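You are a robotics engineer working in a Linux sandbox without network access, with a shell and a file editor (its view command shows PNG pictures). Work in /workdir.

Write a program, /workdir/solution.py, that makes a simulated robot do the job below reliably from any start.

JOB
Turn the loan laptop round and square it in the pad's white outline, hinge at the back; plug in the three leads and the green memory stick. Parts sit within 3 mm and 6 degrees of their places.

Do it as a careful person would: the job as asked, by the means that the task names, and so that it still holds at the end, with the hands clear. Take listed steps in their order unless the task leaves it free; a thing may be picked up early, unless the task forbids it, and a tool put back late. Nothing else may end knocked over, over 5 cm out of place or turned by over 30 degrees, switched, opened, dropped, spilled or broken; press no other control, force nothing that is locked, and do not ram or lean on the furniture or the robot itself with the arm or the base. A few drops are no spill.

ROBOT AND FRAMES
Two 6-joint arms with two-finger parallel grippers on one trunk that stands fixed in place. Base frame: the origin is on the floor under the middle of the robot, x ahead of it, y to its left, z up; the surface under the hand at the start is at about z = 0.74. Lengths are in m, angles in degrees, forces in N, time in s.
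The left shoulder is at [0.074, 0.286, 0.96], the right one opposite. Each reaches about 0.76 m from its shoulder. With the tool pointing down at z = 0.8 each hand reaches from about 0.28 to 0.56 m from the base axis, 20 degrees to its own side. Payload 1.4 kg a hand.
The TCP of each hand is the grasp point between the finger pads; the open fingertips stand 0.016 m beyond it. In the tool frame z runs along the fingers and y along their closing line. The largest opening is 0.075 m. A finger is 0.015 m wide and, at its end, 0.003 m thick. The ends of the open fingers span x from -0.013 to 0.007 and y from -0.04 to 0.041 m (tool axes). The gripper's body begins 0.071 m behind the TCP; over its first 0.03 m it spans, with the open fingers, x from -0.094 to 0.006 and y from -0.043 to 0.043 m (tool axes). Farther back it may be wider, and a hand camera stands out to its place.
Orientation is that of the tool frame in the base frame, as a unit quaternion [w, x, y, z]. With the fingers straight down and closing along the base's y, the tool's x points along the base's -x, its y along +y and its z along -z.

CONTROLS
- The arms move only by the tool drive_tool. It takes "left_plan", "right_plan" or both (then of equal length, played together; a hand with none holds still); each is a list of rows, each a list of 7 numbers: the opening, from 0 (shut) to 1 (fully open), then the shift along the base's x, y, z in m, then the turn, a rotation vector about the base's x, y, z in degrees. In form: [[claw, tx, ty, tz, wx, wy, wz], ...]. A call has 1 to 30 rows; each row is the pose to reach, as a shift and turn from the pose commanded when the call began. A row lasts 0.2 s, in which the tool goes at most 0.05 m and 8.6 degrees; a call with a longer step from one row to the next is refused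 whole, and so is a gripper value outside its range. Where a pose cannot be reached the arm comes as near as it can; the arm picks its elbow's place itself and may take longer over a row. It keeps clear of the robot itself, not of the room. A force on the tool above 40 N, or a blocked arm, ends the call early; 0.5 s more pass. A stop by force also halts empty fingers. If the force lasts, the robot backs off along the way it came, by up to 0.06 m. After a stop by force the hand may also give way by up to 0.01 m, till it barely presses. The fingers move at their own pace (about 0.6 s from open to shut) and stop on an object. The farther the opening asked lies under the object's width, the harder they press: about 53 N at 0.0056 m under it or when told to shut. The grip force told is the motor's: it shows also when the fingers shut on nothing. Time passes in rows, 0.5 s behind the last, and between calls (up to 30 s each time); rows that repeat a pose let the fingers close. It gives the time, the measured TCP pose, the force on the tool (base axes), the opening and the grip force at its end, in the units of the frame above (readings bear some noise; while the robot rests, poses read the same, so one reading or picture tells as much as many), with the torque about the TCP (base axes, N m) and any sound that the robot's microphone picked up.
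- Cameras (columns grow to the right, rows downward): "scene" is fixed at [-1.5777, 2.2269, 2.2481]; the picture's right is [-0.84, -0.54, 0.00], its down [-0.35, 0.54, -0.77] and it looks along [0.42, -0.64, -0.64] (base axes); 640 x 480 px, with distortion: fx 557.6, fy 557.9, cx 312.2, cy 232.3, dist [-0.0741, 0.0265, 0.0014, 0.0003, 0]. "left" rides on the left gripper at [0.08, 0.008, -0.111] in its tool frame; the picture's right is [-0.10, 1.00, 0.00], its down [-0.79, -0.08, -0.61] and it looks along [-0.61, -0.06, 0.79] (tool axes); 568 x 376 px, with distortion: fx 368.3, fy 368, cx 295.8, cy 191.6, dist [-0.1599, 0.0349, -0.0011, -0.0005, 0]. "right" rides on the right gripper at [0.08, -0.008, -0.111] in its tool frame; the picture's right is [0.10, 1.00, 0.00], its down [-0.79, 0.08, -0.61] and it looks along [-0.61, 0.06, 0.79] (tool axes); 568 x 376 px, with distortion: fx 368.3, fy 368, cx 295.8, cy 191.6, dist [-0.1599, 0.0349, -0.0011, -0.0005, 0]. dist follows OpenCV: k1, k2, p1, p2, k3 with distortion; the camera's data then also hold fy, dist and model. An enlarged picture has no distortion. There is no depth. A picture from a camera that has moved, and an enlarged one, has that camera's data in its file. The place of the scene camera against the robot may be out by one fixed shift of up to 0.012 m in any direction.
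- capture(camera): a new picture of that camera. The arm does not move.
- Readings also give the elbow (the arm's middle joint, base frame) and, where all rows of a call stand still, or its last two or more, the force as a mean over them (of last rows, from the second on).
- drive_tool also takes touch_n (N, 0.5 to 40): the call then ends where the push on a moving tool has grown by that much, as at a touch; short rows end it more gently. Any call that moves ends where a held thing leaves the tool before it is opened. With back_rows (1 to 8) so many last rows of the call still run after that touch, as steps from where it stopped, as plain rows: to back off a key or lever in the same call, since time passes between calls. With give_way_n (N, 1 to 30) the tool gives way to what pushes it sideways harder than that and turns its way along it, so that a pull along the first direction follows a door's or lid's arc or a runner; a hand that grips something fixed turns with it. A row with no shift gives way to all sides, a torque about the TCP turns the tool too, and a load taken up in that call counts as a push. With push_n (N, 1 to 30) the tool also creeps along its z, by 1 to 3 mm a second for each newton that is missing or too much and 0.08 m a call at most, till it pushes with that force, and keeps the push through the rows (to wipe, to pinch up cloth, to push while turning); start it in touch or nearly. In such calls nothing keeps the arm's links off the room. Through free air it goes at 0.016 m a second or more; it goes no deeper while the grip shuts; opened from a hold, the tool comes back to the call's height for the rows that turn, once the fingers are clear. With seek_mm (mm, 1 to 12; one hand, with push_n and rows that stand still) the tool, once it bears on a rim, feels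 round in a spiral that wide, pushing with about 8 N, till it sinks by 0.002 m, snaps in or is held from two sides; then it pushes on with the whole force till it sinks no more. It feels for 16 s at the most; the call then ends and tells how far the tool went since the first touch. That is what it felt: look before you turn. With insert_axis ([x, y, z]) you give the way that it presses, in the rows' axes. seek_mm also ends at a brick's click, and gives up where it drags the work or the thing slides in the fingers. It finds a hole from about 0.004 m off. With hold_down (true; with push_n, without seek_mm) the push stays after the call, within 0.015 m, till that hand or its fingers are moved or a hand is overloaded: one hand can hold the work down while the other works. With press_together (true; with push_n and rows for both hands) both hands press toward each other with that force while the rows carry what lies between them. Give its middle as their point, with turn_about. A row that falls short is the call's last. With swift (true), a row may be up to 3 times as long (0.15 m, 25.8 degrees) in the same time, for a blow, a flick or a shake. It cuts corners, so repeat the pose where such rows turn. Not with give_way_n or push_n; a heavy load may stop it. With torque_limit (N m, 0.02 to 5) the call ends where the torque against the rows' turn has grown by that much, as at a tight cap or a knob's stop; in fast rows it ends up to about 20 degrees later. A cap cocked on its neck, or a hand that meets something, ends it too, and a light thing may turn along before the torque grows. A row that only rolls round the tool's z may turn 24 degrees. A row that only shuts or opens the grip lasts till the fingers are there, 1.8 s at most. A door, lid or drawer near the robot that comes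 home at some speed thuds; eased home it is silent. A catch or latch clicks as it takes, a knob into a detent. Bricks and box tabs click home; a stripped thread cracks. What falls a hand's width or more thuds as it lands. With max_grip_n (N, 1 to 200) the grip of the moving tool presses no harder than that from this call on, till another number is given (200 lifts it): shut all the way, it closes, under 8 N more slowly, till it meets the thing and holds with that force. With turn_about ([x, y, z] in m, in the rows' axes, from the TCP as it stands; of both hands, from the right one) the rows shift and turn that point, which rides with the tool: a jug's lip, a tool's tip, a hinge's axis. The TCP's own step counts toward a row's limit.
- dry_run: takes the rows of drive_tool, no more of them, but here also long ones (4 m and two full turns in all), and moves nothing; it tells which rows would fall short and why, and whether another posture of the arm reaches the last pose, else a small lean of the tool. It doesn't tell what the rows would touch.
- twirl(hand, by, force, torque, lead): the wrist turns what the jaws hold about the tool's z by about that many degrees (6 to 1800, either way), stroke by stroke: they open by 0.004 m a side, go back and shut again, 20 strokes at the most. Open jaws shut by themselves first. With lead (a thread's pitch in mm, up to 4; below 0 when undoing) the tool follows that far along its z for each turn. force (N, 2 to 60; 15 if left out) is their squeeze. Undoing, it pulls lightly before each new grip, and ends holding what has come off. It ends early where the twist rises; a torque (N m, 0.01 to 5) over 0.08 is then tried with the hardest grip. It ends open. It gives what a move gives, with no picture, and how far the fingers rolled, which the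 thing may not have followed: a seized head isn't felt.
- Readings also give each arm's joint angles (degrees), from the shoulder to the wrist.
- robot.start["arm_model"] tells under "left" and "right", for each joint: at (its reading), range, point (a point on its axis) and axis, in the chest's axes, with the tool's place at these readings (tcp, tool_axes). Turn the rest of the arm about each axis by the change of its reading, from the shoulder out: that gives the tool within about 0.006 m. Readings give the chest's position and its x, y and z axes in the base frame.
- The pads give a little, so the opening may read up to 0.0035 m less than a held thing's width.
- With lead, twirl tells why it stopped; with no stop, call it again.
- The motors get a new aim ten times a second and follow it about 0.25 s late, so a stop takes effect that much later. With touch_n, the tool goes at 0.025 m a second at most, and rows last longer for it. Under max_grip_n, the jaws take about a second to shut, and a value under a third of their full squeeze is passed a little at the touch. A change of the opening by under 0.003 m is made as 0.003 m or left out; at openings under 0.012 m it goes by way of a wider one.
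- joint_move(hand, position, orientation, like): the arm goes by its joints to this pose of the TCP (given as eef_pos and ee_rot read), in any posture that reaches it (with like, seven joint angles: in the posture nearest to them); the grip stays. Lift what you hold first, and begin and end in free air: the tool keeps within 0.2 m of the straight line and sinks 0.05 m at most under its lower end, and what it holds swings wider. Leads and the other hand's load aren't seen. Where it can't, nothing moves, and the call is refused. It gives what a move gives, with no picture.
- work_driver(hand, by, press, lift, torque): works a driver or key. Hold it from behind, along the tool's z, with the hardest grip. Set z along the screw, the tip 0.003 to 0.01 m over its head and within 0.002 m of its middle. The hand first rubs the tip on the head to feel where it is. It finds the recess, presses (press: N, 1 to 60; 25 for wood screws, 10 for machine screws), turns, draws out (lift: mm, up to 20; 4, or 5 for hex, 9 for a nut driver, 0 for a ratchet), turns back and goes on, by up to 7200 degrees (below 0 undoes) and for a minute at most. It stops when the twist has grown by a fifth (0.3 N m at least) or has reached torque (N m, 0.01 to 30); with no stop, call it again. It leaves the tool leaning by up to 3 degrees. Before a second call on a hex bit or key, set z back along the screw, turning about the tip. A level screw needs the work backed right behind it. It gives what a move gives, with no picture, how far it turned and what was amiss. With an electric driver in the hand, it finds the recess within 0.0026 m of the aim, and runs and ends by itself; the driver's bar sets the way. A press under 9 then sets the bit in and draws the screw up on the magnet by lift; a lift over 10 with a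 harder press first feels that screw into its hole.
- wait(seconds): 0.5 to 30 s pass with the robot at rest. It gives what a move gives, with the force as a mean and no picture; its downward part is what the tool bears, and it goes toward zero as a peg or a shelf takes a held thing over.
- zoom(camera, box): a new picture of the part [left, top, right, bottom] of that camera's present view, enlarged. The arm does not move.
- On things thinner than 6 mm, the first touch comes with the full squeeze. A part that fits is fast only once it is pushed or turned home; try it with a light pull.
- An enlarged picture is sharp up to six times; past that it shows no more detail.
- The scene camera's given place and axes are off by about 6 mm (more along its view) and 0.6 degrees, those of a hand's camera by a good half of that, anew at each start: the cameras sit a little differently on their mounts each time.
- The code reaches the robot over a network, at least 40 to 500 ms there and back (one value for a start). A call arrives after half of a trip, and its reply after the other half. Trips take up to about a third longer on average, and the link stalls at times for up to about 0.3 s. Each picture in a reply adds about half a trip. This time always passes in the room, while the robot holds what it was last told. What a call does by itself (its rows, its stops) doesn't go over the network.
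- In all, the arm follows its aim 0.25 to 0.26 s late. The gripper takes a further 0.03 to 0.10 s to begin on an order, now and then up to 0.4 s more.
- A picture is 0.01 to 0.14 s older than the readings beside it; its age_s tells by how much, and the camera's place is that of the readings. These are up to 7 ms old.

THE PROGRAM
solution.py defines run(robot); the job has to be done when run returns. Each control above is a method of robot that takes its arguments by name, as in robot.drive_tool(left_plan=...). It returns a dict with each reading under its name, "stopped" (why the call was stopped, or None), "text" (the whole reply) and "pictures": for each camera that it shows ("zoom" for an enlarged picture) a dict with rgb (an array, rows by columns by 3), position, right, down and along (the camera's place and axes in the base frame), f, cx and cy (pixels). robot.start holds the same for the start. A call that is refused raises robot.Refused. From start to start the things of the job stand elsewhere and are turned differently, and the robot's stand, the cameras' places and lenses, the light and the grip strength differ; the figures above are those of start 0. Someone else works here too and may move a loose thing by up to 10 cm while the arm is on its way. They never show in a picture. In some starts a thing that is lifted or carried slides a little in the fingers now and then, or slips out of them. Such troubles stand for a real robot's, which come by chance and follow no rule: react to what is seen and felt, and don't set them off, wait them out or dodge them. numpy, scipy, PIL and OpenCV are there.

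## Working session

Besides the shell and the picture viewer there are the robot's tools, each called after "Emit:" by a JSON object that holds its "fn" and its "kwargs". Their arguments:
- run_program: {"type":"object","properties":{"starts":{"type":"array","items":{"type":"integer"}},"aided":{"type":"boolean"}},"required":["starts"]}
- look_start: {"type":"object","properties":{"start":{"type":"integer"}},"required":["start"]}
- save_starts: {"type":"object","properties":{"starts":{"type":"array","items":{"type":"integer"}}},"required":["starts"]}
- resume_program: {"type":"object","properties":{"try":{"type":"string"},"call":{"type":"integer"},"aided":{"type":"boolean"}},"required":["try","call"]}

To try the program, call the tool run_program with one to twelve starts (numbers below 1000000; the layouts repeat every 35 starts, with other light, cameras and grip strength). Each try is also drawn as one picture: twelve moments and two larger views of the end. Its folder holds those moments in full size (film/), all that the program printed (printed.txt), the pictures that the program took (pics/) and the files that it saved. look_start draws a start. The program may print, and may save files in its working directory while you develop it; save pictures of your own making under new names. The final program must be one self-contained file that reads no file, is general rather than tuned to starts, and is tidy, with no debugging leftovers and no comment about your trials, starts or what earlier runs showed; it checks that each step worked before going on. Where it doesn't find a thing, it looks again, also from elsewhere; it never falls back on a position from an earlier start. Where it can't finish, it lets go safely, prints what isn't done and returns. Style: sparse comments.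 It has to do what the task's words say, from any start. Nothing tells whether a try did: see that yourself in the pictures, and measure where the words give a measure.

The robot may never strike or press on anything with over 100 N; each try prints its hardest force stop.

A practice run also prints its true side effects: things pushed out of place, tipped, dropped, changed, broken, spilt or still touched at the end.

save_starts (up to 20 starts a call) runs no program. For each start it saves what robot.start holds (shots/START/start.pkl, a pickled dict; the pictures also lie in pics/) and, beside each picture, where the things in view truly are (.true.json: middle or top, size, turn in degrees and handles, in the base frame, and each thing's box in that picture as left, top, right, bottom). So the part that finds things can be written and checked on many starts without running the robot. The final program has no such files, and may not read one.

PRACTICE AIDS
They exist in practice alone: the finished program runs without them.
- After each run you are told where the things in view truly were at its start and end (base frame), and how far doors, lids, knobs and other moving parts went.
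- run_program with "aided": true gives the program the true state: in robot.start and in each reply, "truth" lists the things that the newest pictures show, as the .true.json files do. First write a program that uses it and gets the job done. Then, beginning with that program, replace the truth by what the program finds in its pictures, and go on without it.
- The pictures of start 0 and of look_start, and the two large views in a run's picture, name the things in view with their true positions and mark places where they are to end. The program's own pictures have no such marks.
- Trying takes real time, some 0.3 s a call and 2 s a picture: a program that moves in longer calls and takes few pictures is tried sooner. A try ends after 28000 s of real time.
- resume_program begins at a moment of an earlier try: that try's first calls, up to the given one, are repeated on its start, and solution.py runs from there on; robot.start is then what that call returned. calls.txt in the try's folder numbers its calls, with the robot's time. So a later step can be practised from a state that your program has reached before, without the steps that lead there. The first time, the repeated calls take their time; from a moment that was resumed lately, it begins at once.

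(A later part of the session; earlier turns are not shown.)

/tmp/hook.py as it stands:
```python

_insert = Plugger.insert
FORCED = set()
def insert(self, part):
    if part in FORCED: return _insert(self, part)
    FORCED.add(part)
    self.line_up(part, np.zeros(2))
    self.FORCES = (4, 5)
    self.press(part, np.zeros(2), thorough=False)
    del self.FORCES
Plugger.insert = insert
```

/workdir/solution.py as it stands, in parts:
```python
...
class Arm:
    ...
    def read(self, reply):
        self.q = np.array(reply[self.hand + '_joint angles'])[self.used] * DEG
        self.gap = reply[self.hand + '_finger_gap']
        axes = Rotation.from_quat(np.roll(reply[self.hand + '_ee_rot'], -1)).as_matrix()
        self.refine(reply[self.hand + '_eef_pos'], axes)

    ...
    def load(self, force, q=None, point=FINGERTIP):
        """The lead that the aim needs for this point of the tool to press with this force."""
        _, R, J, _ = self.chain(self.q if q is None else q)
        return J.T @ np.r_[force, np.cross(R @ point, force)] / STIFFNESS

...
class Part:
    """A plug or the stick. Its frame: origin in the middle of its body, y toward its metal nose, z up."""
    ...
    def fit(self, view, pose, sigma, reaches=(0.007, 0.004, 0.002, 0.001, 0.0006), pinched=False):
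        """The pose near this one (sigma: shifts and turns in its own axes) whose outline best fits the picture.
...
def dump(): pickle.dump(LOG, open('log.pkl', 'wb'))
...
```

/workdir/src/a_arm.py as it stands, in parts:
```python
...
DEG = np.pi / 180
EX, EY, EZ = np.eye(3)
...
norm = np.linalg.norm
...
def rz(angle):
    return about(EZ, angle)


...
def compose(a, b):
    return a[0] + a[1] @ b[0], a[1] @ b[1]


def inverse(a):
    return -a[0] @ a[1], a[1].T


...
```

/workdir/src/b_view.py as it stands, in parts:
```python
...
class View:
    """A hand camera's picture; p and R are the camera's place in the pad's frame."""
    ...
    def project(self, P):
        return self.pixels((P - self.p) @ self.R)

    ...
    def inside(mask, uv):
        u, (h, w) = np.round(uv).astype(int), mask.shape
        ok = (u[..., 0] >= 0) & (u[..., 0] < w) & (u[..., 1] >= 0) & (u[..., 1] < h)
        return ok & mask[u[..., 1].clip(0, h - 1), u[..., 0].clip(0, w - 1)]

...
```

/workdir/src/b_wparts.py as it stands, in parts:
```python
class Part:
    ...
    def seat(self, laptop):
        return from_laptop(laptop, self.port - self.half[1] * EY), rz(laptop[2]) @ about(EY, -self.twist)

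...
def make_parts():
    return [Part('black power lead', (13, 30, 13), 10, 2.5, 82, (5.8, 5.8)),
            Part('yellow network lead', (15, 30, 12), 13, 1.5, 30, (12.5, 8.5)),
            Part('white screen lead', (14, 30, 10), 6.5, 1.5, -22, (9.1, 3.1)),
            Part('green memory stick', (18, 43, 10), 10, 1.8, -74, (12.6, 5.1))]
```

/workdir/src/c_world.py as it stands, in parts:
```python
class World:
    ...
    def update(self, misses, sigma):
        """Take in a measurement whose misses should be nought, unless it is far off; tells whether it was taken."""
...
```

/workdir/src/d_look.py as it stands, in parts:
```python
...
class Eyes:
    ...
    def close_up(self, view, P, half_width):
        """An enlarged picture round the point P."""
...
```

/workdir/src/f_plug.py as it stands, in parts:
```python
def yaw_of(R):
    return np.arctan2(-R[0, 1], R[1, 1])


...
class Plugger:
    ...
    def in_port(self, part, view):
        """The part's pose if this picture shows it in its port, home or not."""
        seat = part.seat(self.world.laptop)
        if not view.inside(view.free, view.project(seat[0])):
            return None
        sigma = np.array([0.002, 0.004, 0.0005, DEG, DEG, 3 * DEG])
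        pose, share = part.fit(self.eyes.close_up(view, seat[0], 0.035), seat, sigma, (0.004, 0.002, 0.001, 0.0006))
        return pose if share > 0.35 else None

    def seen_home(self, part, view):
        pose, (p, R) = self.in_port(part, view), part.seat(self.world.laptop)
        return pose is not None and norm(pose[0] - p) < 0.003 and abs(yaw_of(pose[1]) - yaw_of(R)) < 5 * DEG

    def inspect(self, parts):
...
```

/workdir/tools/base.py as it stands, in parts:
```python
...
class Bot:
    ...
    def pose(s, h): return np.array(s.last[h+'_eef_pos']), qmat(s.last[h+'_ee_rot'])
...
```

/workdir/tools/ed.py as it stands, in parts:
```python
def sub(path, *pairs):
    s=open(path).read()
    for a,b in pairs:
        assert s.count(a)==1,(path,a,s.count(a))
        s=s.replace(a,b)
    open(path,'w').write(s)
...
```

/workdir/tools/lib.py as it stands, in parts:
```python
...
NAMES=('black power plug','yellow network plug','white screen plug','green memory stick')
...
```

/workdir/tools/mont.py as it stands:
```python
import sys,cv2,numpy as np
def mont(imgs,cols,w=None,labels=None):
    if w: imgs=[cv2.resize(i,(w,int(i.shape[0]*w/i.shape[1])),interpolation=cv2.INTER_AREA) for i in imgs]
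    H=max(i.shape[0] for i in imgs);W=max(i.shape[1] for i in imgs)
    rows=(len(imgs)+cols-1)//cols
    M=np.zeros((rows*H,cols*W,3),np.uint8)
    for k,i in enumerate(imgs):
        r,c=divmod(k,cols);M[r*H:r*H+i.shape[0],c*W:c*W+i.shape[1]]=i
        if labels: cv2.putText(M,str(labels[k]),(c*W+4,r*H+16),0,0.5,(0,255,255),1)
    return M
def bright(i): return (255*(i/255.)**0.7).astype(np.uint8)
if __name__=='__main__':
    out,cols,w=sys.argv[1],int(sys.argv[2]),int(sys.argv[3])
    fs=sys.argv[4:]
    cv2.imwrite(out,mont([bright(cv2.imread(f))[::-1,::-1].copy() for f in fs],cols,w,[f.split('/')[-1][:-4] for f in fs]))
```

```bash
cd /workdir && cat src/d_look.py
```

```text
def facing(heading, tilt=0.0, roll=0.0):
    """Tool axes: the camera looks toward heading, the fingers lean that way by tilt and to its left by roll."""
    return rz(heading) @ about(EX, roll) @ about(EY, -tilt) @ DOWN


class Eyes:
    """Takes pictures and keeps the world up to date with them."""

    REST = np.array([0.24, 0.44, 0.93])
    FIRST_LOOKS = ((0.27, 0.2, 1.0), (0.27, 0.08, 0.97), (0.27, 0.33, 0.98), (0.33, 0.2, 0.97), (0.3, 0.44, 0.97))
    RIGHT_LOOKS = ((0.28, -0.03, 0.93), (0.33, -0.1, 0.92), (0.24, 0.03, 0.91), (0.25, -0.12, 0.95))

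    def __init__(self, body, world):
        self.body, self.world = body, world
        self.last = {arm: View(body.robot.start['pictures'][arm.hand], arm) for arm in body.arms}

    def other(self, arm):
        return self.body.right if arm is self.body.left else self.body.left

    def resting(self, arm):
        return arm.solve(self.REST * [1, arm.side, 1], facing(-arm.side * 30 * DEG))[0]

    def capture(self, arm):
        picture = self.body.robot.capture(camera=arm.hand)['pictures'][arm.hand]
        arm.catch_up(picture)
        return View(picture, arm)

    def look(self, arm):
        view = self.last[arm] = self.capture(arm)
        self.world.observe(view, self.other(arm))
        return view

    def sight_fingers(self, arm):
        """Show the camera its own fingertips against bare desk."""
        for dx, dy in itertools.product((0, 0.05), (0, -0.06, 0.05)):
            if arm not in self.world.sighted:
                self.body.go(arm, arm.solve((self.REST + [dx, dy, 0]) * [1, arm.side, 1], DOWN)[0])
                self.world.sight_fingers(self.capture(arm))

    def close_up(self, view, P, half_width):
        """An enlarged picture round the point P."""
        (h, w), uv = view.lum.shape, view.project(P)
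        half = np.clip(half_width * view.f[0] / ((P - view.p) @ view.R[:, 2]), w / 12, w / 4) * np.array([1, h / w])
        middle = np.clip(uv, half, [w, h] - half)
        box = [int(round(u)) for u in np.r_[middle - half, middle + half]]
        picture = self.body.robot.zoom(camera=view.arm.hand, box=box)['pictures']['zoom']
        view.arm.catch_up(picture)
        zoom = View(picture, view.arm, view)
        self.world.place_camera(zoom)
        return zoom

    def look_over(self, P, worth):
        """Look with the right hand from where it sees most of these points; gives the view and which it shows well."""
        body, world, arm = self.body, self.world, self.body.right
        plan, rated = copy.copy(self.last[arm]), []
        clear = cv2.erode(1 - finger_mask(arm.hand, 0, plan.free.shape).astype(np.uint8), disk(45), borderValue=0) > 0
        shown = lambda view: view.inside(clear, view.project(P)) & (norm(P - view.p, axis=1) < 1.4 * view.p[2])
        middle = worth ** 4 @ P / (worth ** 4).sum()
        for dx, dy, tilt, turn in itertools.product(np.arange(-0.27, 0.1, 0.06), np.arange(-0.12, 0.13, 0.06),
                                                    (-28, -12, 4, 20), (-0.5, 0, 0.5)):
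            p = np.r_[middle[:2] + [dx, dy], 0.16]
            way = world.to_base(p) - arm.points[0]
            R = facing(np.arctan2(way[1], way[0]) + turn, tilt * DEG)
            q, margin = world.joints(arm, p, R)
            if margin > 8 * DEG and world.to_base(p)[0] > 0.22 and p[0] < 0.15 and p[1] < -0.1:
                plan.p, plan.R = p + R @ plan.mount, R @ plan.mount_axes
                rated.append((worth @ shown(plan) / worth.sum() - 0.02 * norm(q - arm.q), q))
        for _, q in sorted(rated, key=lambda item: -item[0])[:30]:
            if body.can_go(arm, q):
                self.travel(arm, q)
                body.grip(arm, 0, hold=1)
                body.anchor(arm, q)
                view = self.look(arm)
                return view, shown(view)
        raise Trouble('the right hand found no place to look from')

    def viewpoints(self, arm):
        """Joint angles from which this hand would see the laptop, best first."""
        world, pose, found = self.world, self.world.laptop, []
        view = copy.copy(self.last[arm])
        view.free = ~finger_mask(arm.hand, arm.claw, view.free.shape)
        away = world.tool(self.other(arm))[0]
        for dx, dy, z, turn, tilt in itertools.product((-0.2, -0.13, -0.06, 0.01), np.arange(-0.4, 0.41, 0.1),
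                                                       (0.16, 0.22), (-0.3, 0.3), (0, -0.35)):
            p = np.array([pose[0] + dx, pose[1] + dy, z])
            R = facing(np.arctan2(-dy, 0.04 - dx) + turn, tilt)
            q, margin = world.joints(arm, p, R)
            base = world.to_base(p)
            if margin < 5 * DEG or base[0] < 0.22 or arm.side * base[1] < -0.12 or norm((p - away)[:2]) < 0.3:
                continue
            view.p, view.R = p + R @ view.mount, R @ view.mount_axes
            worth = np.ones(4)
            for kind, group, _, W, _, _ in marks_in_view(view, pose):
                weight = (0.2 if kind == FOOT else 1) * (0.35 / norm(W - view.p, axis=1)) ** 2
                worth += np.bincount(group, np.minimum(weight, 1.5), 4)
            found.append((np.array([0.7, 0.7, 1, 1]) @ (1 / worth) + 0.01 * norm(q - arm.q), q))
        return [q for _, q in sorted(found, key=lambda item: item[0])]

    def travel(self, arm, *path, floor=0.06):
        """Go through path, rising first if the fingertips are below floor."""
        p, R = self.world.tool(arm)
        rise = floor - self.world.tip(arm)[2]
        first = [self.world.joints(arm, p + rise * EZ, R)[0]] if rise > 0.005 else []
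        self.body.go(arm, *first, *path)

    def rest(self, arm):
        if norm(arm.q - self.resting(arm)) > 10 * DEG:
            self.travel(arm, self.resting(arm))

    def begin(self):
        """Bring both hands to known places and shut them."""
        body = self.body
        for arm in (body.right, body.left):
            body.anchor(arm, self.resting(arm))
            arm.claw = 0.0
        body.play({arm: [arm.aim] for arm in body.arms}, hold=3)
        self.sight_fingers(body.right)

    def locate(self):
        """Find the pad and the laptop afresh, first with the left hand's camera, then with the right one's."""
        body, world = self.body, self.world
        world.found = False
        for arm in (body.right, body.left):
            self.rest(arm)
            arm.claw = 0.0
        for heading, p in itertools.product((0, 25 * DEG, -25 * DEG), np.array(self.FIRST_LOOKS)):
            body.go(body.left, body.left.solve(p, facing(heading))[0])
            if self.look(body.left).sound:
                break
        else:
            raise Trouble('the pad and the laptop were not found')
        self.rest(body.left)
        corner = world.to_base(np.r_[-OUTLINE, 0])
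        for p in np.array(self.RIGHT_LOOKS):
            p[1] += min(corner[1], 0.0)
            heading = np.arctan2(corner[1] + 0.06 - p[1], corner[0] + 0.12 - p[0])
            body.go(body.right, body.right.solve(p, facing(heading))[0])
            if self.look(body.right).placed:
                return
        raise Trouble('the right hand could not find the pad')

    def survey(self, first, spread):
        """Look from as many places as it takes to be this sure of the laptop, if need be with the other hand too."""
        for arm in (first, self.other(first)):
            self.rest(self.other(arm))
            arm.claw, tried = 0.0, []
            for _ in range(4):
                fresh = [q for q in self.viewpoints(arm) if all(norm(q - old) > 30 * DEG for old in tried)]
                if not fresh:
                    break
                tried.append(fresh[0])
                self.travel(arm, fresh[0])
                self.body.anchor(arm, fresh[0])
                if self.look(arm).sound:
                    if self.world.spread() < spread:
                        return
                    spread *= 1.5
                elif len(tried) > 1:
                    self.world.expect_laptop(self.world.laptop, 0.015)
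        self.world.found = False
        raise Trouble('the laptop could not be seen well enough')
```

```bash
cd /workdir && mkdir -p /tmp/seat && cat > /tmp/harv.py <<'EOF'
import sys,pickle,os,numpy as np,copy,types
run=sys.argv[1]; d=f'/workdir/runs/{run}'
log=pickle.load(open(d+'/log.pkl','rb'))
wd=f'/tmp/seat/wd_{run}'; os.makedirs(wd,exist_ok=True); os.chdir(wd)
G={'__name__':'sol'}; exec(compile(open(d+'/solution.py').read(),'sol','exec'),G)
class Refused(Exception): pass
class Stop(BaseException): pass
class R:
    Refused=Refused
    def __init__(s): s.start=log[0][2]; s.i=0; s.truth={}
    def __getattr__(s,name):
        if name.startswith('__'): raise AttributeError(name)
        def call(**kw):
            s.i+=1
            if s.i>=len(log) or log[s.i][0]!=name: raise Stop(f'{s.i} {name}')
            for t in log[s.i][2].get('truth') or []: s.truth[t['name']]=t
            return log[s.i][2]
        return call
r=R(); out=[]; Part=G['Part']; fit=Part.fit
def f(s,view,pose,sigma,*a,**k):
    res=fit(s,view,pose,sigma,*a,**k)
    if not view.dist.any() and abs(sigma[1]-0.004)<1e-9 and abs(sigma[0]-0.002)<1e-9:
        v={k:x for k,x in view.__dict__.items() if k in('f','c','dist','p','R','laptop','boxes','free','grey_hue','pad_hue','level')}
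        v['rgb']=view.rgb.astype(np.uint8)
        out.append(dict(run=run,n=r.i,colour=s.colour,view=v,seat=pose,res=res,truth=copy.deepcopy(r.truth),twist=s.twist))
    return res
Part.fit=f; G['dump']=lambda:None; G['save_fits']=lambda:None; G['snap']=lambda *a,**k:None
try: G['run'](r)
except Stop as e: print('STOP',e,len(log))
pickle.dump(out,open(f'/tmp/seat/{run}.pkl','wb')); print(run,len(out))
EOF
export OMP_NUM_THREADS=1 OPENBLAS_NUM_THREADS=1; time (ls runs | grep -E '^(063|064)_' | xargs -P2 -n1 python3 /tmp/harv.py 2>&1 | cut -c1-150)
```

```text
Trouble: forced retake
END lap [-0.2 -0.3] -0.3 true (array([0., 0.]), 0.0) [1, 1, 1, 1] 894 s 505 calls b18+ tw5.0 y21+ w21+ g18+ tw4.4 strokes 11 picks 8 scans 7
063_start12 20
Trouble: forced retake
END lap [ 1.2 -0. ] -0.3 true (array([ 2., -0.]), 0.0) [1, 1, 1, 1] 950 s 577 calls b24+ tw8.8 y21+ w18+ g21+ tw9.1 strokes 16 picks 8 scans 6
063_start25 20
Trouble: forced retake
END lap [-0.8 -0.1] 0.0 true (array([-1., -1.]), 0.0) [1, 1, 1, 1] 646 s 488 calls b21+ tw0.2 y18+ w18+ g12- g15+ tw0.2 strokes 7 picks 8 scans 8
063_start26 22
Trouble: forced retake
END lap [-0.4  0.5] 0.2 true (array([-1.,  0.]), 0.0) [1, 1, 1, 1] 555 s 446 calls b24+ tw0.4 y21+ w18+ g24+ tw0.3 strokes 5 picks 8 scans 6
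063_start32 20
Trouble: forced retake
END lap [-0.5 -0.6] -0.6 true (array([-1., -1.]), 0.0) [1, 1, 1, 1] 700 s 460 calls b24+ tw0.6 y21+ w15+ g21+ tw1.0 strokes 6 picks 8 scans 8
063_start413 22
Trouble: forced retake
END lap [1.2 0.2] -0.2 true (array([1., 0.]), 0.0) [1, 1, 1, 1] 732 s 471 calls b21+ tw7.3 y21+ w21+ g21+ tw4.9 strokes 9 picks 8 scans 7
063_start7 20
Trouble: the black power lead is not home in its port
Trouble: the white screen lead is not home in its port
Trouble: the black power lead is not home in its port
END lap [ 0.4 -0.7] -0.0 true (array([-0., -1.]), 0.0) [1, 1, 1, 1] 719 s 471 calls b5- tw-0.2 tw0.6 y5- w5- g5- tw0.0 strokes 10 picks 7 scans 13
064_start0 25
Trouble: the white screen lead is not home in its port
END lap [0.6 0.5] -0.2 true (array([-0.,  0.]), 0.0) [1, 1, 1, 1] 487 s 379 calls b5- tw0.0 y5- w5- g5- strokes 9 picks 5 scans 12
064_start1 15
Trouble: the white screen lead is not home in its port
END lap [0.1 1. ] -0.5 true (array([-1.,  1.]), 0.0) [1, 1, 1, 1] 513 s 342 calls b5- tw0.7 y5- w5- g5- strokes 5 picks 5 scans 9
064_start413 14
Trouble: the black power lead is not home in its port
Trouble: the black power lead could not be found and picked up
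Trouble: the black power lead could not be found and picked up
Trouble: the black power lead could not be found and picked up
Trouble: the black power lead could not be found and picked up
Trouble: the green memory stick is not home in its port
Not done: the black power lead is not plugged in.
END lap [1.3 0.3] -0.4 true (array([ 2., -0.]), 0.0) [0, 1, 1, 1] 1171 s 661 calls b5- tw0.5 y5- w5- g5- g18+ strokes 12 picks 5 scans 43
064_start27 17
real	2m49.043s
user	3m55.622s
sys	0m6.780s
```

```bash
cd /workdir && grep -n "0.002, 0.004" runs/045_start330/solution.py runs/044_start312/solution.py; export OMP_NUM_THREADS=1 OPENBLAS_NUM_THREADS=1; time (ls runs | grep -E '^(044|045)_' | xargs -P2 -n1 python3 /tmp/harv.py 2>&1 | grep -v END | cut -c1-150)
```

```text
runs/045_start330/solution.py:1741:        sigma = np.array([0.002, 0.004, 0.0005, DEG, DEG, 3 * DEG])
runs/044_start312/solution.py:1741:        sigma = np.array([0.002, 0.004, 0.0005, DEG, DEG, 3 * DEG])
044_start303 8
044_start131 8
044_start312 8
044_start313 8
044_start314 8
044_start315 8
044_start316 8
044_start317 8
044_start318 8
044_start331 8
044_start338 8
Trouble: a move ended early: left hand out of reach, approached as far as the arm can
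044_start96 8
045_start319 8
045_start320 8
045_start321 8
045_start322 8
045_start323 8
045_start324 8
045_start325 8
045_start326 9
045_start327 8
045_start328 8
045_start329 8
045_start330 8
real	4m21.422s
user	6m30.490s
sys	0m10.090s
```

```bash
cd /workdir && cat > /tmp/ev.py <<'EOF'
from lib import *
OFF={'black':(83,-177),'yellow':(30,-175),'white':(-22,-178),'green':(-74,-179)}
parts={p.colour:p for p in make_parts()}
def mkview(d):
    v=View.__new__(View); v.__dict__.update(d); v.rgb=v.rgb.astype(np.float32); v.lum=v.rgb.mean(2)
    v.yellow=v.rgb[...,0]-v.rgb[...,2]*np.exp(-v.grey_hue); return v
def load(pat='*'):
    for f in sorted(glob.glob(f'/tmp/seat/{pat}.pkl')):
        for o in pickle.load(open(f,'rb')):
            T=o['truth']; name=[n for n in NAMES if n.startswith(o['colour'])][0]
            if name in T:
                t,L=T[name],T['loan laptop']; a=(L['yaw']+90)*DEG
                o['off']=((np.array(t['centre'])-L['centre'])@rz(a))[:2]*1000-OFF[o['colour']]; o['yaw']=t['yaw']
            else: o['off']=np.zeros(2); o['yaw']=0
            o['v']=mkview(o['view']); o['part']=parts[o['colour']]
            yield o
def rel(o,pose): return (pose[0]-o['seat'][0])@o['seat'][1]*1000,(yaw_of(pose[1])-yaw_of(o['seat'][1]))/DEG
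if __name__=='__main__':
    for o in load('064*'):
        d,y=rel(o,o['res'][0]); print(o['run'],o['n'],o['colour'],o['off'],o['yaw'],'| fit',d,round(y,1),round(o['res'][1],2),'cam',(o['v'].p-o['seat'][0])*1000)
EOF
cp /tmp/ev.py tools/ev.py; ./py /tmp/ev.py
```

```text
064_start0 153 black [ 2. -6.] 7.0 | fit [ 2.3 -2.7 -0.1] 4.7 0.69 cam [   8.1 -139.9  110.2]
064_start0 159 black [ 2. -6.] 7.0 | fit [ 2.6 -1.6  0. ] 0.0 0.26 cam [ -48.2 -203.1  229.6]
064_start0 165 black [ 2. -6.] 7.0 | fit [ 2.6 -2.   0. ] 0.8 0.32 cam [ -48.3 -206.   228.7]
064_start0 178 black [ 2. -6.] 7.0 | fit [1.8 4.7 0. ] 3.4 0.5 cam [   6.7 -144.5   85.1]
064_start0 199 black [1. 0.] 4.0 | fit [ 1.   1.5 -0.2] 3.8 0.82 cam [  16.9 -138.    86.9]
064_start0 246 yellow [ 3. -7.] 4.0 | fit [ 1.5 -3.9  0. ] 3.7 0.78 cam [   9.9 -143.6  112.2]
064_start0 252 yellow [ 3. -7.] 4.0 | fit [ 1.3  0.4 -0. ] 3.8 0.68 cam [ -87.5 -162.4  231.2]
064_start0 303 white [ 2. -5.] 0.0 | fit [ 0.2 -3.5  0. ] -0.4 1.0 cam [   9.9 -140.6  115.2]
064_start0 309 white [ 2. -5.] 0.0 | fit [ 0.4 -3.2 -0.2] -0.5 0.99 cam [ -79.6 -165.5  230.3]
064_start0 315 white [ 2. -5.] 0.0 | fit [ 0.3 -3.1 -0.2] -0.5 0.97 cam [ -79.2 -166.9  230.3]
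064_start0 328 white [ 2. -5.] 0.0 | fit [-0.  -3.6 -0.1] -0.3 1.0 cam [   8.9 -142.2   85.1]
064_start0 349 white [1. 0.] 1.0 | fit [ 0.1 -0.1  0.2] 0.6 1.0 cam [   9.8 -148.4   90.4]
064_start0 396 green [ 1. -6.] 0.0 | fit [-0.   2.3 -0.1] -0.4 0.69 cam [   9.2 -138.1  117.5]
064_start0 406 black [1. 0.] 3.0 | fit [ 0.9 -0.7  0. ] -0.6 0.35 cam [-256.5  -48.7  278.3]
064_start0 407 yellow [ 3. -6.] 7.0 | fit [ 2.8 -0.3  0. ] 5.1 0.47 cam [-204.5  -48.8  278.3]
064_start0 408 white [1. 0.] 1.0 | fit [ 0.9 -1.1 -0.1] 0.4 0.87 cam [-152.5  -49.   278.3]
064_start0 409 green [ 1. -6.] 0.0 | fit [ 1.  -1.3  0. ] -0.1 0.53 cam [-100.5  -42.6  278.3]
064_start0 415 black [1. 0.] 3.0 | fit [ 1.  -0.7  0. ] -0.6 0.32 cam [-265.   -47.7  277.8]
064_start0 427 black [1. 0.] 3.0 | fit [ 1.   4.4 -0. ] 1.6 0.65 cam [   6.8 -145.2   85.6]
064_start0 448 black [0. 0.] 2.0 | fit [ 0.3  2.4 -0. ] 1.8 0.89 cam [  11.8 -143.3   88.8]
064_start0 461 black [0. 0.] 2.0 | fit [1.  0.5 0.1] 1.2 0.62 cam [-256.7  -47.7  279.6]
064_start0 462 yellow [ 3. -6.] 7.0 | fit [2.8 0.1 0. ] 5.1 0.47 cam [-204.7  -47.7  279.6]
064_start0 463 white [1. 0.] 1.0 | fit [ 0.9 -1.  -0.1] 0.4 0.87 cam [-152.7  -47.8  279.6]
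064_start0 464 green [ 1. -6.] 0.0 | fit [ 0.4 -1.1 -0.2] -1.3 0.53 cam [-100.7  -41.3  279.6]
064_start0 470 yellow [ 3. -6.] 7.0 | fit [2.5 0.2 0. ] 4.9 0.47 cam [-235.1  -50.   278.2]
064_start1 144 black [ 2. -6.] 6.0 | fit [ 1.8 -2.7 -0.2] 4.4 0.63 cam [   7.6 -141.4  105.3]
064_start1 150 black [ 2. -6.] 6.0 | fit [ 2.1 -1.2  0. ] 2.0 0.48 cam [ -78.8 -165.1  222.3]
064_start1 197 yellow [ 0. -6.] 0.0 | fit [-0.2 -5.  -0.2] -0.4 0.96 cam [   5.8 -141.3  107. ]
064_start1 203 yellow [ 0. -6.] 0.0 | fit [-0.1 -1.3 -0.1] -0.3 0.59 cam [ -69.4 -169.7  222.4]
064_start1 256 white [ 1. -5.] 1.0 | fit [ 0.4 -3.9  0.1] 0.8 1.0 cam [   7.5 -135.5  105.5]
064_start1 262 white [ 1. -5.] 1.0 | fit [ 0.3 -3.5 -0.2] 0.9 1.0 cam [ -59.5 -170.3  223.4]
064_start1 268 white [ 1. -5.] 1.0 | fit [ 0.3 -3.3 -0.1] 0.8 1.0 cam [ -58.3 -171.7  218.7]
064_start1 281 white [ 1. -5.] 2.0 | fit [ 0.5 -4.2 -0. ] 1.6 1.0 cam [   6.  -138.2   75.7]
064_start1 302 white [-0. -1.] 2.0 | fit [ 0.4 -0.9  0.1] 1.6 0.99 cam [  12.1 -144.8   83. ]
064_start1 359 green [-0. -7.] 0.0 | fit [ 0.1 -0.3 -0.5] -0.1 0.69 cam [   6.8 -138.1  104.9]
064_start1 369 black [ 2. -6.] 7.0 | fit [ 1.5 -0.7  0.1] -0.9 0.35 cam [-245.4    8.4  252.2]
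064_start1 370 yellow [ 0. -6.] -1.0 | fit [ 0.4  0.5 -0. ] -1.6 0.47 cam [-193.4    8.3  252.3]
064_start1 371 white [ 1. -1.] 2.0 | fit [ 1.2 -1.2 -0.1] 1.4 0.81 cam [-141.4    8.1  252.3]
064_start1 372 green [-0. -7.] 0.0 | fit [ 0.5 -0.2  0. ] -0.8 0.55 cam [-89.4  14.5 252.3]
064_start1 378 black [ 2. -6.] 7.0 | fit [ 1.9 -0.9  0.1] -0.4 0.38 cam [-227.7   11.   252.7]
064_start27 182 black [ 5. -7.] 17.0 | fit [-0.9 -0.9 -0. ] 0.1 0.12 cam [  10.6 -146.    93.5]
064_start27 188 black [ 5. -7.] 17.0 | fit [ 1.2 -1.3  0. ] -0.7 0.15 cam [ -88.7 -156.6  229. ]
064_start27 194 black [ 5. -7.] 17.0 | fit [ 1.2 -1.3  0. ] -0.8 0.12 cam [ -88.  -156.4  229.5]
064_start27 207 black [ 5. -7.] 18.0 | fit [-1.1  1.1  0. ] -0.5 0.04 cam [   5.2 -141.2   89.8]
064_start27 264 black [ 6. -7.] 20.0 | fit [-1.  -0.4 -0. ] -0.8 0.15 cam [   3.3 -142.4   88.5]
064_start27 321 black [ 6. -7.] 21.0 | fit [-0.7 -3.4 -0.1] 0.2 0.21 cam [   3.5 -142.4   88.7]
064_start27 375 black [ 6. -7.] 21.0 | fit [-1.  -3.1 -0.1] 0.6 0.12 cam [   6.  -142.6   91.2]
064_start27 471 yellow [-2. -6.] 0.0 | fit [ 0.  -5.4 -0.2] 0.7 0.84 cam [  14.3 -142.2  113.6]
064_start27 477 yellow [-2. -6.] 0.0 | fit [ 0.2 -0.1 -0.1] 0.1 0.69 cam [ -84.3 -161.2  230.3]
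064_start27 529 white [ 0. -6.] 1.0 | fit [ 1.1 -2.1 -0. ] 1.4 0.81 cam [  13.  -139.7  115.7]
064_start27 574 green [ 0. -9.] 0.0 | fit [ 1.2 -0.1 -0. ] -0.0 0.26 cam [  14.8 -139.6  114.7]
064_start27 580 green [ 0. -9.] 0.0 | fit [ 0.4 -0.9 -0.1] -0.3 0.27 cam [ -71.  -166.2  232.1]
064_start27 586 green [ 0. -9.] 0.0 | fit [ 0.5 -1.2 -0.1] -0.7 0.35 cam [ -70.9 -166.3  232.1]
064_start27 648 green [-2.  1.] 0.0 | fit [-0.2 -0.7  0.1] -0.2 0.76 cam [  14.7 -129.3  115.8]
064_start27 658 yellow [-2. -6.] 0.0 | fit [ 0.5  0.3 -0. ] -1.1 0.64 cam [-218.6   17.6  258.2]
064_start27 659 white [ 0. -6.] 2.0 | fit [ 0.8  0.  -0.1] -1.0 0.73 cam [-166.6   17.2  258.2]
064_start27 660 green [-2.  1.] 0.0 | fit [ 0.8 -1.5 -0.3] -0.1 0.96 cam [-114.6   23.3  258.2]
064_start413 119 black [ 0. -7.] 1.0 | fit [ 0.2 -1.6 -0.1] 1.1 0.46 cam [   7.7 -146.1   86.2]
064_start413 167 yellow [ 1. -6.] 2.0 | fit [ 0.8 -5.7 -0.1] 2.0 0.99 cam [   7.9 -137.1  103.5]
064_start413 173 yellow [ 1. -6.] 2.0 | fit [ 0.8 -0.3 -0. ] 1.5 0.7 cam [ -62.8 -165.4  224.2]
064_start413 224 white [ 2. -4.] 3.0 | fit [ 1.2 -4.   0.2] 2.8 1.0 cam [   8.3 -132.2  106.4]
064_start413 230 white [ 2. -4.] 3.0 | fit [ 1.2 -3.7 -0.1] 2.7 0.99 cam [ -56.5 -166.5  224.3]
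064_start413 236 white [ 2. -4.] 3.0 | fit [ 1.2 -3.6 -0.1] 2.8 0.99 cam [ -54.8 -166.6  222.2]
064_start413 248 white [ 2. -4.] 3.0 | fit [ 1.  -4.1  0.1] 2.9 1.0 cam [   5.6 -137.7   79.8]
064_start413 269 white [ 1. -1.] 3.0 | fit [ 1.  -1.   0.1] 3.5 1.0 cam [  16.5 -141.    82.8]
064_start413 319 green [-1. -6.] 0.0 | fit [-0.5  0.5 -0.3] 0.5 0.69 cam [   7.8 -132.3  107.9]
064_start413 332 black [ 0. -8.] 2.0 | fit [ 0.6 -2.1  0. ] -1.4 0.47 cam [-181.8 -142.2  246.9]
064_start413 333 yellow [ 1. -7.] 4.0 | fit [ 2.3 -0.4  0.1] 4.0 0.6 cam [-129.8 -142.7  246.9]
064_start413 334 white [ 1. -1.] 4.0 | fit [ 2.  -1.3 -0.1] 3.6 0.98 cam [ -77.8 -143.2  246.9]
064_start413 335 green [-1. -6.] 0.0 | fit [ 0.3 -3.6 -0.1] 0.2 0.7 cam [ -25.8 -137.2  246.9]
064_start413 341 green [-1. -6.] 0.0 | fit [-0.4 -1.7 -0.2] 0.7 0.74 cam [   5.4 -201.5  248.7]
```

```bash
cd /workdir && cat > /tmp/ev2.py <<'EOF'
from ev import *
sigma = np.array([0.002, 0.004, 0.0005, DEG, DEG, 3 * DEG])
R_=[]
for o in load():
    part=o['part']; p,R=o['seat']; res=[]
    for out,yaw in ((0,0),(0.006,0),(0.006,-12),(0.006,12)):
        turn=rz(yaw*DEG)@R; mouth=p+R[:,1]*part.half[1]
        guess=(mouth-turn[:,1]*(part.half[1]+out),turn)
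        pose,share=part.fit(o['v'],guess,sigma,(0.004,0.002,0.001,0.0006)); res.append((*rel(o,pose),share))
    R_.append((o['run'],o['n'],o['colour'],o['off'],o['yaw'],(o['v'].p-p)*1000,res))
pickle.dump(R_,open('/tmp/ev2.pkl','wb'))
EOF
./py /tmp/ev2.py; cat > /tmp/ev3.py <<'EOF'
import pickle,numpy as np
np.set_printoptions(precision=1,suppress=True,linewidth=200)
R=pickle.load(open('/tmp/ev2.pkl','rb'))
from collections import Counter
for bias in (0,0.05,0.1,0.15,9):
  C=Counter()
  for run,n,col,off,yaw,cam,res in R:
    seated=off[1]>-2.5
    i=np.argmax([r[2]+bias*(k==0) for k,r in enumerate(res)]); d,y,s=res[i]
    home=s>0.35 and np.linalg.norm(d)<3 and abs(y)<5
    C[(col[0],'near' if cam[2]<150 else 'far','S' if seated else 'O','ok' if home==seated else 'BAD')]+=1
    if bias==0.1 and home!=seated: print(run,n,col,off,yaw,int(cam[2]),' | '.join(f'{r[0][:2]} {r[1]:.0f} {r[2]:.2f}' for r in res))
  print(bias,' '.join(f"{k[0]}{k[1]}{k[2]}:{C[k[:3]+('BAD',)]}/{C[k[:3]+('BAD',)]+C[k[:3]+('ok',)]}" for k in sorted({k[:3] for k in C})))
EOF
python3 /tmp/ev3.py
```

```text
0 bfarO:1/8 bfarS:2/44 bnearO:0/9 bnearS:5/45 gfarO:0/7 gfarS:0/37 gnearO:0/4 gnearS:0/43 wfarO:0/7 wfarS:0/40 wnearO:0/7 wnearS:0/45 yfarO:0/10 yfarS:0/36 ynearO:0/4 ynearS:1/42
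0.05 bfarO:1/8 bfarS:2/44 bnearO:0/9 bnearS:5/45 gfarO:0/7 gfarS:0/37 gnearO:0/4 gnearS:0/43 wfarO:1/7 wfarS:0/40 wnearO:0/7 wnearS:0/45 yfarO:0/10 yfarS:0/36 ynearO:0/4 ynearS:1/42
045_start326 164 black [-2.  0.] 0.0 89 [-0.3  4.3] 0 0.82 | [-0.2 -0.1] 1 0.79 | [-2.7 -5.5] -11 0.20 | [ 2.7 -2.3] 13 0.18
063_start26 131 black [-2.  0.] 0.0 103 [0.8 4.7] 0 0.64 | [ 0.9 -3.1] -0 0.43 | [-4.  -4.4] -12 0.03 | [ 2.9 -7.3] 9 0.28
063_start26 360 black [2. 1.] 3.0 73 [0.6 4.4] 2 0.81 | [ 0.8 -1.2] 2 0.73 | [-2.8 -2.6] -14 0.20 | [ 2.9 -6.2] 13 0.19
063_start26 381 black [1. 1.] 3.0 84 [-0.8  4.5] 3 0.57 | [-0.2 -2.7] 1 0.39 | [-3.2 -6.5] -12 0.16 | [ 2.2 -5. ] 13 0.20
063_start32 350 yellow [ 2. -0.] 2.0 80 [-0.4  3. ] 1 0.93 | [-0.3 -3.8] 2 0.61 | [-3.1 -4.4] -11 0.23 | [ 2.2 -4.5] 13 0.17
063_start413 131 black [-1.  0.] 0.0 83 [-0.1  4. ] 0 0.78 | [-0.1 -0.4] 1 0.84 | [-2.5 -5.9] -11 0.24 | [ 2.8 -3.3] 13 0.18
063_start413 350 black [-2. -1.] 1.0 80 [-0.9  3. ] 1 0.78 | [-0.8 -1.6] 1 0.78 | [-3.2 -7. ] -11 0.20 | [ 2.  -3.7] 13 0.18
064_start0 406 black [1. 0.] 3.0 278 [ 0.9 -0.7] -1 0.35 | [ 0.2 -5.9] 1 0.25 | [-2.8 -6.2] -12 0.09 | [ 2.7 -5.5] 12 0.23
064_start0 415 black [1. 0.] 3.0 277 [ 1.  -0.7] -1 0.32 | [-0.1 -4.7] 2 0.25 | [-2.7 -5.3] -12 0.09 | [ 2.5 -4.5] 11 0.18
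064_start1 378 black [ 2. -6.] 7.0 252 [ 1.9 -0.9] -0 0.38 | [ 2.4 -7.6] 1 0.41 | [-5.3 -6.4] -12 0.11 | [ 3.5 -7.5] 10 0.48
064_start27 659 white [ 0. -6.] 2.0 258 [0.8 0. ] -1 0.73 | [ 0.7 -7.4] -1 0.78 | [-3.7 -5. ] -12 0.17 | [ 3.3 -8. ] 11 0.36
064_start413 332 black [ 0. -8.] 2.0 246 [ 0.6 -2.1] -1 0.47 | [ 0.5 -7.4] -1 0.46 | [-4.  -6.3] -13 0.08 | [ 3.8 -8.2] 13 0.26
0.1 bfarO:2/8 bfarS:2/44 bnearO:0/9 bnearS:6/45 gfarO:0/7 gfarS:0/37 gnearO:0/4 gnearS:0/43 wfarO:1/7 wfarS:0/40 wnearO:0/7 wnearS:0/45 yfarO:0/10 yfarS:0/36 ynearO:0/4 ynearS:1/42
0.15 bfarO:2/8 bfarS:2/44 bnearO:0/9 bnearS:7/45 gfarO:1/7 gfarS:0/37 gnearO:0/4 gnearS:0/43 wfarO:1/7 wfarS:0/40 wnearO:0/7 wnearS:0/45 yfarO:0/10 yfarS:0/36 ynearO:0/4 ynearS:1/42
9 bfarO:3/8 bfarS:2/44 bnearO:1/9 bnearS:9/45 gfarO:4/7 gfarS:0/37 gnearO:3/4 gnearS:0/43 wfarO:1/7 wfarS:0/40 wnearO:1/7 wnearS:0/45 yfarO:8/10 yfarS:0/36 ynearO:0/4 ynearS:1/42
```

```bash
cd /workdir && cat > /tmp/e.py <<'EOF'
from ed import sub
sub('src/f_plug.py',
('''        seat = part.seat(self.world.laptop)
        if not view.inside(view.free, view.project(seat[0])):
            return None
        sigma = np.array([0.002, 0.004, 0.0005, DEG, DEG, 3 * DEG])
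        pose, share = part.fit(self.eyes.close_up(view, seat[0], 0.035), seat, sigma, (0.004, 0.002, 0.001, 0.0006))
        return pose if share > 0.35 else None
''','''        seat = part.seat(self.world.laptop)
        if not view.inside(view.free, view.project(seat[0])):
            return None
        zoom, sigma = self.eyes.close_up(view, seat[0], 0.035), np.array([0.002, 0.004, 0.0005, DEG, DEG, 3 * DEG])
        half_out = [compose(seat, (part.half[1] * EY - (part.half[1] + 0.006) * turn[:, 1], turn))
                    for turn in (rz(0), rz(-12 * DEG), rz(12 * DEG))]
        fits = [part.fit(zoom, guess, sigma, (0.004, 0.002, 0.001, 0.0006)) for guess in (seat, *half_out)]
        pose, share = max(fits, key=lambda fit: fit[1])
        return pose if share > 0.3 else None
'''),
('''        pose, (p, R) = self.in_port(part, view), part.seat(self.world.laptop)
        return pose is not None and norm(pose[0] - p) < 0.003 and abs(yaw_of(pose[1]) - yaw_of(R)) < 5 * DEG
''','''        pose = self.in_port(part, view)
        if pose is None:
            return False
        (aside, depth, _), turn = compose(inverse(part.seat(self.world.laptop)), pose)
        return np.hypot(aside, min(depth, 0)) < 0.003 and abs(yaw_of(turn)) < 5 * DEG
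'''))
EOF
./py /tmp/e.py && ./mk /tmp/hook.py && grep -n "def compose" -A6 src/a_arm.py && grep -n "def inverse" -A4 src/a_arm.py
```

```text
62:def compose(a, b):
63-    return a[0] + a[1] @ b[0], a[1] @ b[1]
64-
65-
66-def inverse(a):
67-    return -a[0] @ a[1], a[1].T
68-
66:def inverse(a):
67-    return -a[0] @ a[1], a[1].T
68-
69-
70-def camera_of(picture):
```

Emit:
{"fn": "run_program", "kwargs": {"starts": [413,0,1,27], "aided": true}}

```text
start 413: the program ran to its end; ended at 6227 s after 3845 calls; force stops 0; side effects: none; picture: runs/065_start413/film.png
truly, at the start (base frame, m): loan laptop middle [0.448, 0.441, 0.751], turned -65.0 degrees; black power plug middle [0.505, -0.078, 0.746], turned -6.0 degrees; yellow network plug middle [0.468, -0.054, 0.746], turned -4.0 degrees; white screen plug middle [0.405, -0.043, 0.745], turned 7.0 degrees; loan laptop lid middle [0.447, 0.44, 0.764], turned to -0.0 degrees (shut 0.0, open 110.0); white screen lead middle [0.546, -0.202, 0.743]; yellow network lead middle [0.588, -0.162, 0.743]
truly, at the end (base frame, m): loan laptop middle [0.602, 0.141, 0.75], turned -89.0 degrees; black power plug middle [0.685, -0.035, 0.75], turned -2.0 degrees; yellow network plug middle [0.633, -0.036, 0.751], turned -2.0 degrees; white screen plug middle [0.579, -0.038, 0.751], turned -7.0 degrees; green memory stick middle [0.529, -0.042, 0.751], turned -3.0 degrees
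truly, parts that move: loan laptop lid turns from 0 (shut) to 110 (open) degrees: -0 at the start, -0 to -0 on the way, -0 at the end
Trouble: the black power lead is not home in its port
Trouble: the black power lead is not home in its port
Trouble: the yellow network lead is not home in its port
Trouble: the yellow network lead is not home in its port
Trouble: the white screen lead is not home in its port
Trouble: the green memory stick is not home in its port
Trouble: the green memory stick is not home in its port
Trouble: the green memory stick is not home in its port
Trouble: a move ended early: stopped in row 5 (right hand): the arm was blocked; the commanded pose is now the measured one
Trouble: the laptop would not settle in the outline
Trouble: the laptop would not settle in the outline
Trouble: the laptop would not settle in the outline
Trouble: the laptop would not settle in the outline
Trouble: the laptop would not settle in the outline
Trouble: the laptop would not settle in the outline
Trouble: the laptop would not settle in the outline
Trouble: the laptop would not settle in the outline
Trouble: the laptop would not settle in the outline
Trouble: the laptop would not settle in the outline
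Trouble: the laptop would not settle in the outline
Not done: the laptop is not square in the outline.
Not done: the green memory stick is not plugged in.
END lap [ 182.4 -103.6] 0.8 true (array([ 182., -104.]), 1.0) [1, 1, 1, 0] 6227 s 3845 calls b5- tw0.6 tw0.5 b4- b24- b21+ tw0.4 y5- w5- g5- strokes 390 picks 12 scans 25

start 0: the program ran to its end; ended at 1176 s after 749 calls; force stops 0; side effects: none; picture: runs/065_start0/film.png
truly, at the start (base frame, m): loan laptop middle [0.475, 0.093, 0.751], turned 67.0 degrees; black power plug middle [0.568, -0.19, 0.746], turned 2.0 degrees; yellow network plug middle [0.502, -0.153, 0.746], turned 6.0 degrees; white screen plug middle [0.408, -0.2, 0.745], turned 5.0 degrees; green memory stick middle [0.298, -0.21, 0.745], turned 7.0 degrees; loan laptop lid middle [0.476, 0.093, 0.764], turned to -0.0 degrees (shut 0.0, open 110.0); white screen lead middle [0.552, -0.334, 0.743]; yellow network lead middle [0.604, -0.27, 0.743]; black power lead middle [0.648, -0.235, 0.743]
truly, at the end (base frame, m): loan laptop middle [0.42, 0.145, 0.751], turned -90.0 degrees; black power plug middle [0.505, -0.036, 0.751], turned 9.0 degrees; yellow network plug middle [0.451, -0.03, 0.752], turned 2.0 degrees; white screen plug middle [0.4, -0.034, 0.751], turned 5.0 degrees; green memory stick middle [0.346, -0.034, 0.752], turned 0.0 degrees; loan laptop lid middle [0.418, 0.145, 0.764], turned to -0.0 degrees (shut 0.0, open 110.0); white screen lead middle [0.536, -0.229, 0.743]
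truly, parts that move: loan laptop lid turns from 0 (shut) to 110 (open) degrees: -0 at the start, -0 to -0 on the way, -0 at the end
Trouble: the black power lead is not home in its port
Trouble: the black power lead is not home in its port
Trouble: the black power lead is not home in its port
Trouble: the black power lead is not home in its port
Trouble: the black power lead is not home in its port
Trouble: the yellow network lead is not home in its port
Trouble: the yellow network lead is not home in its port
Trouble: the white screen lead is not home in its port
Trouble: the green memory stick is not home in its port
Trouble: the white screen lead is not home in its port
Not done: the black power lead is not plugged in.
END lap [-0.5 -0. ] 0.1 true (array([-0., -0.]), 0.0) [0, 1, 1, 1] 1176 s 749 calls b5- tw-0.2 tw0.5 tw-0.1 tw0.2 tw0.2 y5- w5- g5- strokes 10 picks 13 scans 25

start 1: the program ran to its end; ended at 849 s after 630 calls; force stops 0; side effects: none; picture: runs/065_start1/film.png
truly, at the start (base frame, m): loan laptop middle [0.41, 0.129, 0.751], turned 6.0 degrees; black power plug middle [0.472, -0.124, 0.746], turned 1.0 degrees; yellow network plug middle [0.382, -0.086, 0.746], turned -7.0 degrees; white screen plug middle [0.347, -0.09, 0.745], turned 1.0 degrees; green memory stick middle [0.269, -0.126, 0.745], turned -12.0 degrees; loan laptop lid middle [0.41, 0.128, 0.764], turned to -0.0 degrees (shut 0.0, open 110.0); white screen lead middle [0.493, -0.25, 0.743]; yellow network lead middle [0.522, -0.189, 0.743]; black power lead middle [0.577, -0.169, 0.743]
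truly, at the end (base frame, m): loan laptop middle [0.37, 0.194, 0.751], turned -90.0 degrees; black power plug middle [0.453, 0.016, 0.752], turned 3.0 degrees; yellow network plug middle [0.399, 0.018, 0.752], turned 0.0 degrees; white screen plug middle [0.347, 0.015, 0.752], turned 0.0 degrees; green memory stick middle [0.295, 0.015, 0.752], turned -1.0 degrees; loan laptop lid middle [0.369, 0.194, 0.764], turned to -0.0 degrees (shut 0.0, open 110.0); white screen lead middle [0.487, -0.18, 0.743]
truly, parts that move: loan laptop lid turns from 0 (shut) to 110 (open) degrees: -0 at the start, -0 to -0 on the way, -0 at the end
Trouble: the black power lead is not home in its port
Trouble: the black power lead is not home in its port
Trouble: the black power lead is not home in its port
Trouble: the black power lead is not home in its port
Trouble: the yellow network lead is not home in its port
Trouble: the white screen lead is not home in its port
Trouble: the green memory stick is not home in its port
END lap [ 0.5 -0.2] -0.3 true (array([-0., -1.]), 0.0) [1, 1, 1, 1] 849 s 630 calls b5- tw-0.1 tw0.7 tw0.4 tw-0.1 tw0.5 y5- w5- g5- strokes 9 picks 11 scans 20

start 27: the program ran to its end; ended at 1037 s after 558 calls; force stops 0; side effects: none; picture: runs/065_start27/film.png
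truly, at the start (base frame, m): loan laptop middle [0.492, 0.151, 0.751], turned 90.0 degrees; black power plug middle [0.617, -0.129, 0.746], turned -2.0 degrees; yellow network plug middle [0.483, -0.189, 0.746], turned -4.0 degrees; white screen plug middle [0.448, -0.15, 0.745], turned 1.0 degrees; green memory stick middle [0.411, -0.148, 0.745], turned 4.0 degrees; loan laptop lid middle [0.493, 0.151, 0.764], turned to -0.0 degrees (shut 0.0, open 110.0); white screen lead middle [0.594, -0.305, 0.743]; yellow network lead middle [0.628, -0.268, 0.743]
truly, at the end (base frame, m): loan laptop middle [0.47, 0.145, 0.751], turned -90.0 degrees; white screen plug middle [0.448, -0.034, 0.751], turned 4.0 degrees; green memory stick middle [0.394, -0.035, 0.751], turned -3.0 degrees; loan laptop lid middle [0.468, 0.145, 0.764], turned to -0.0 degrees (shut 0.0, open 110.0); white screen lead middle [0.588, -0.23, 0.743]
truly, parts that move: loan laptop lid turns from 0 (shut) to 110 (open) degrees: -0 at the start, -0 to -0 on the way, -0 at the end
Trouble: the black power lead is not home in its port
Trouble: the yellow network lead is not home in its port
Trouble: the white screen lead is not home in its port
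Trouble: the green memory stick is not home in its port
END lap [-0.5 -0.1] -0.2 true (array([-0., -0.]), 0.0) [1, 1, 1, 1] 1037 s 558 calls b5- tw0.6 tw0.4 y5- w5- g5- strokes 13 picks 8 scans 14
```

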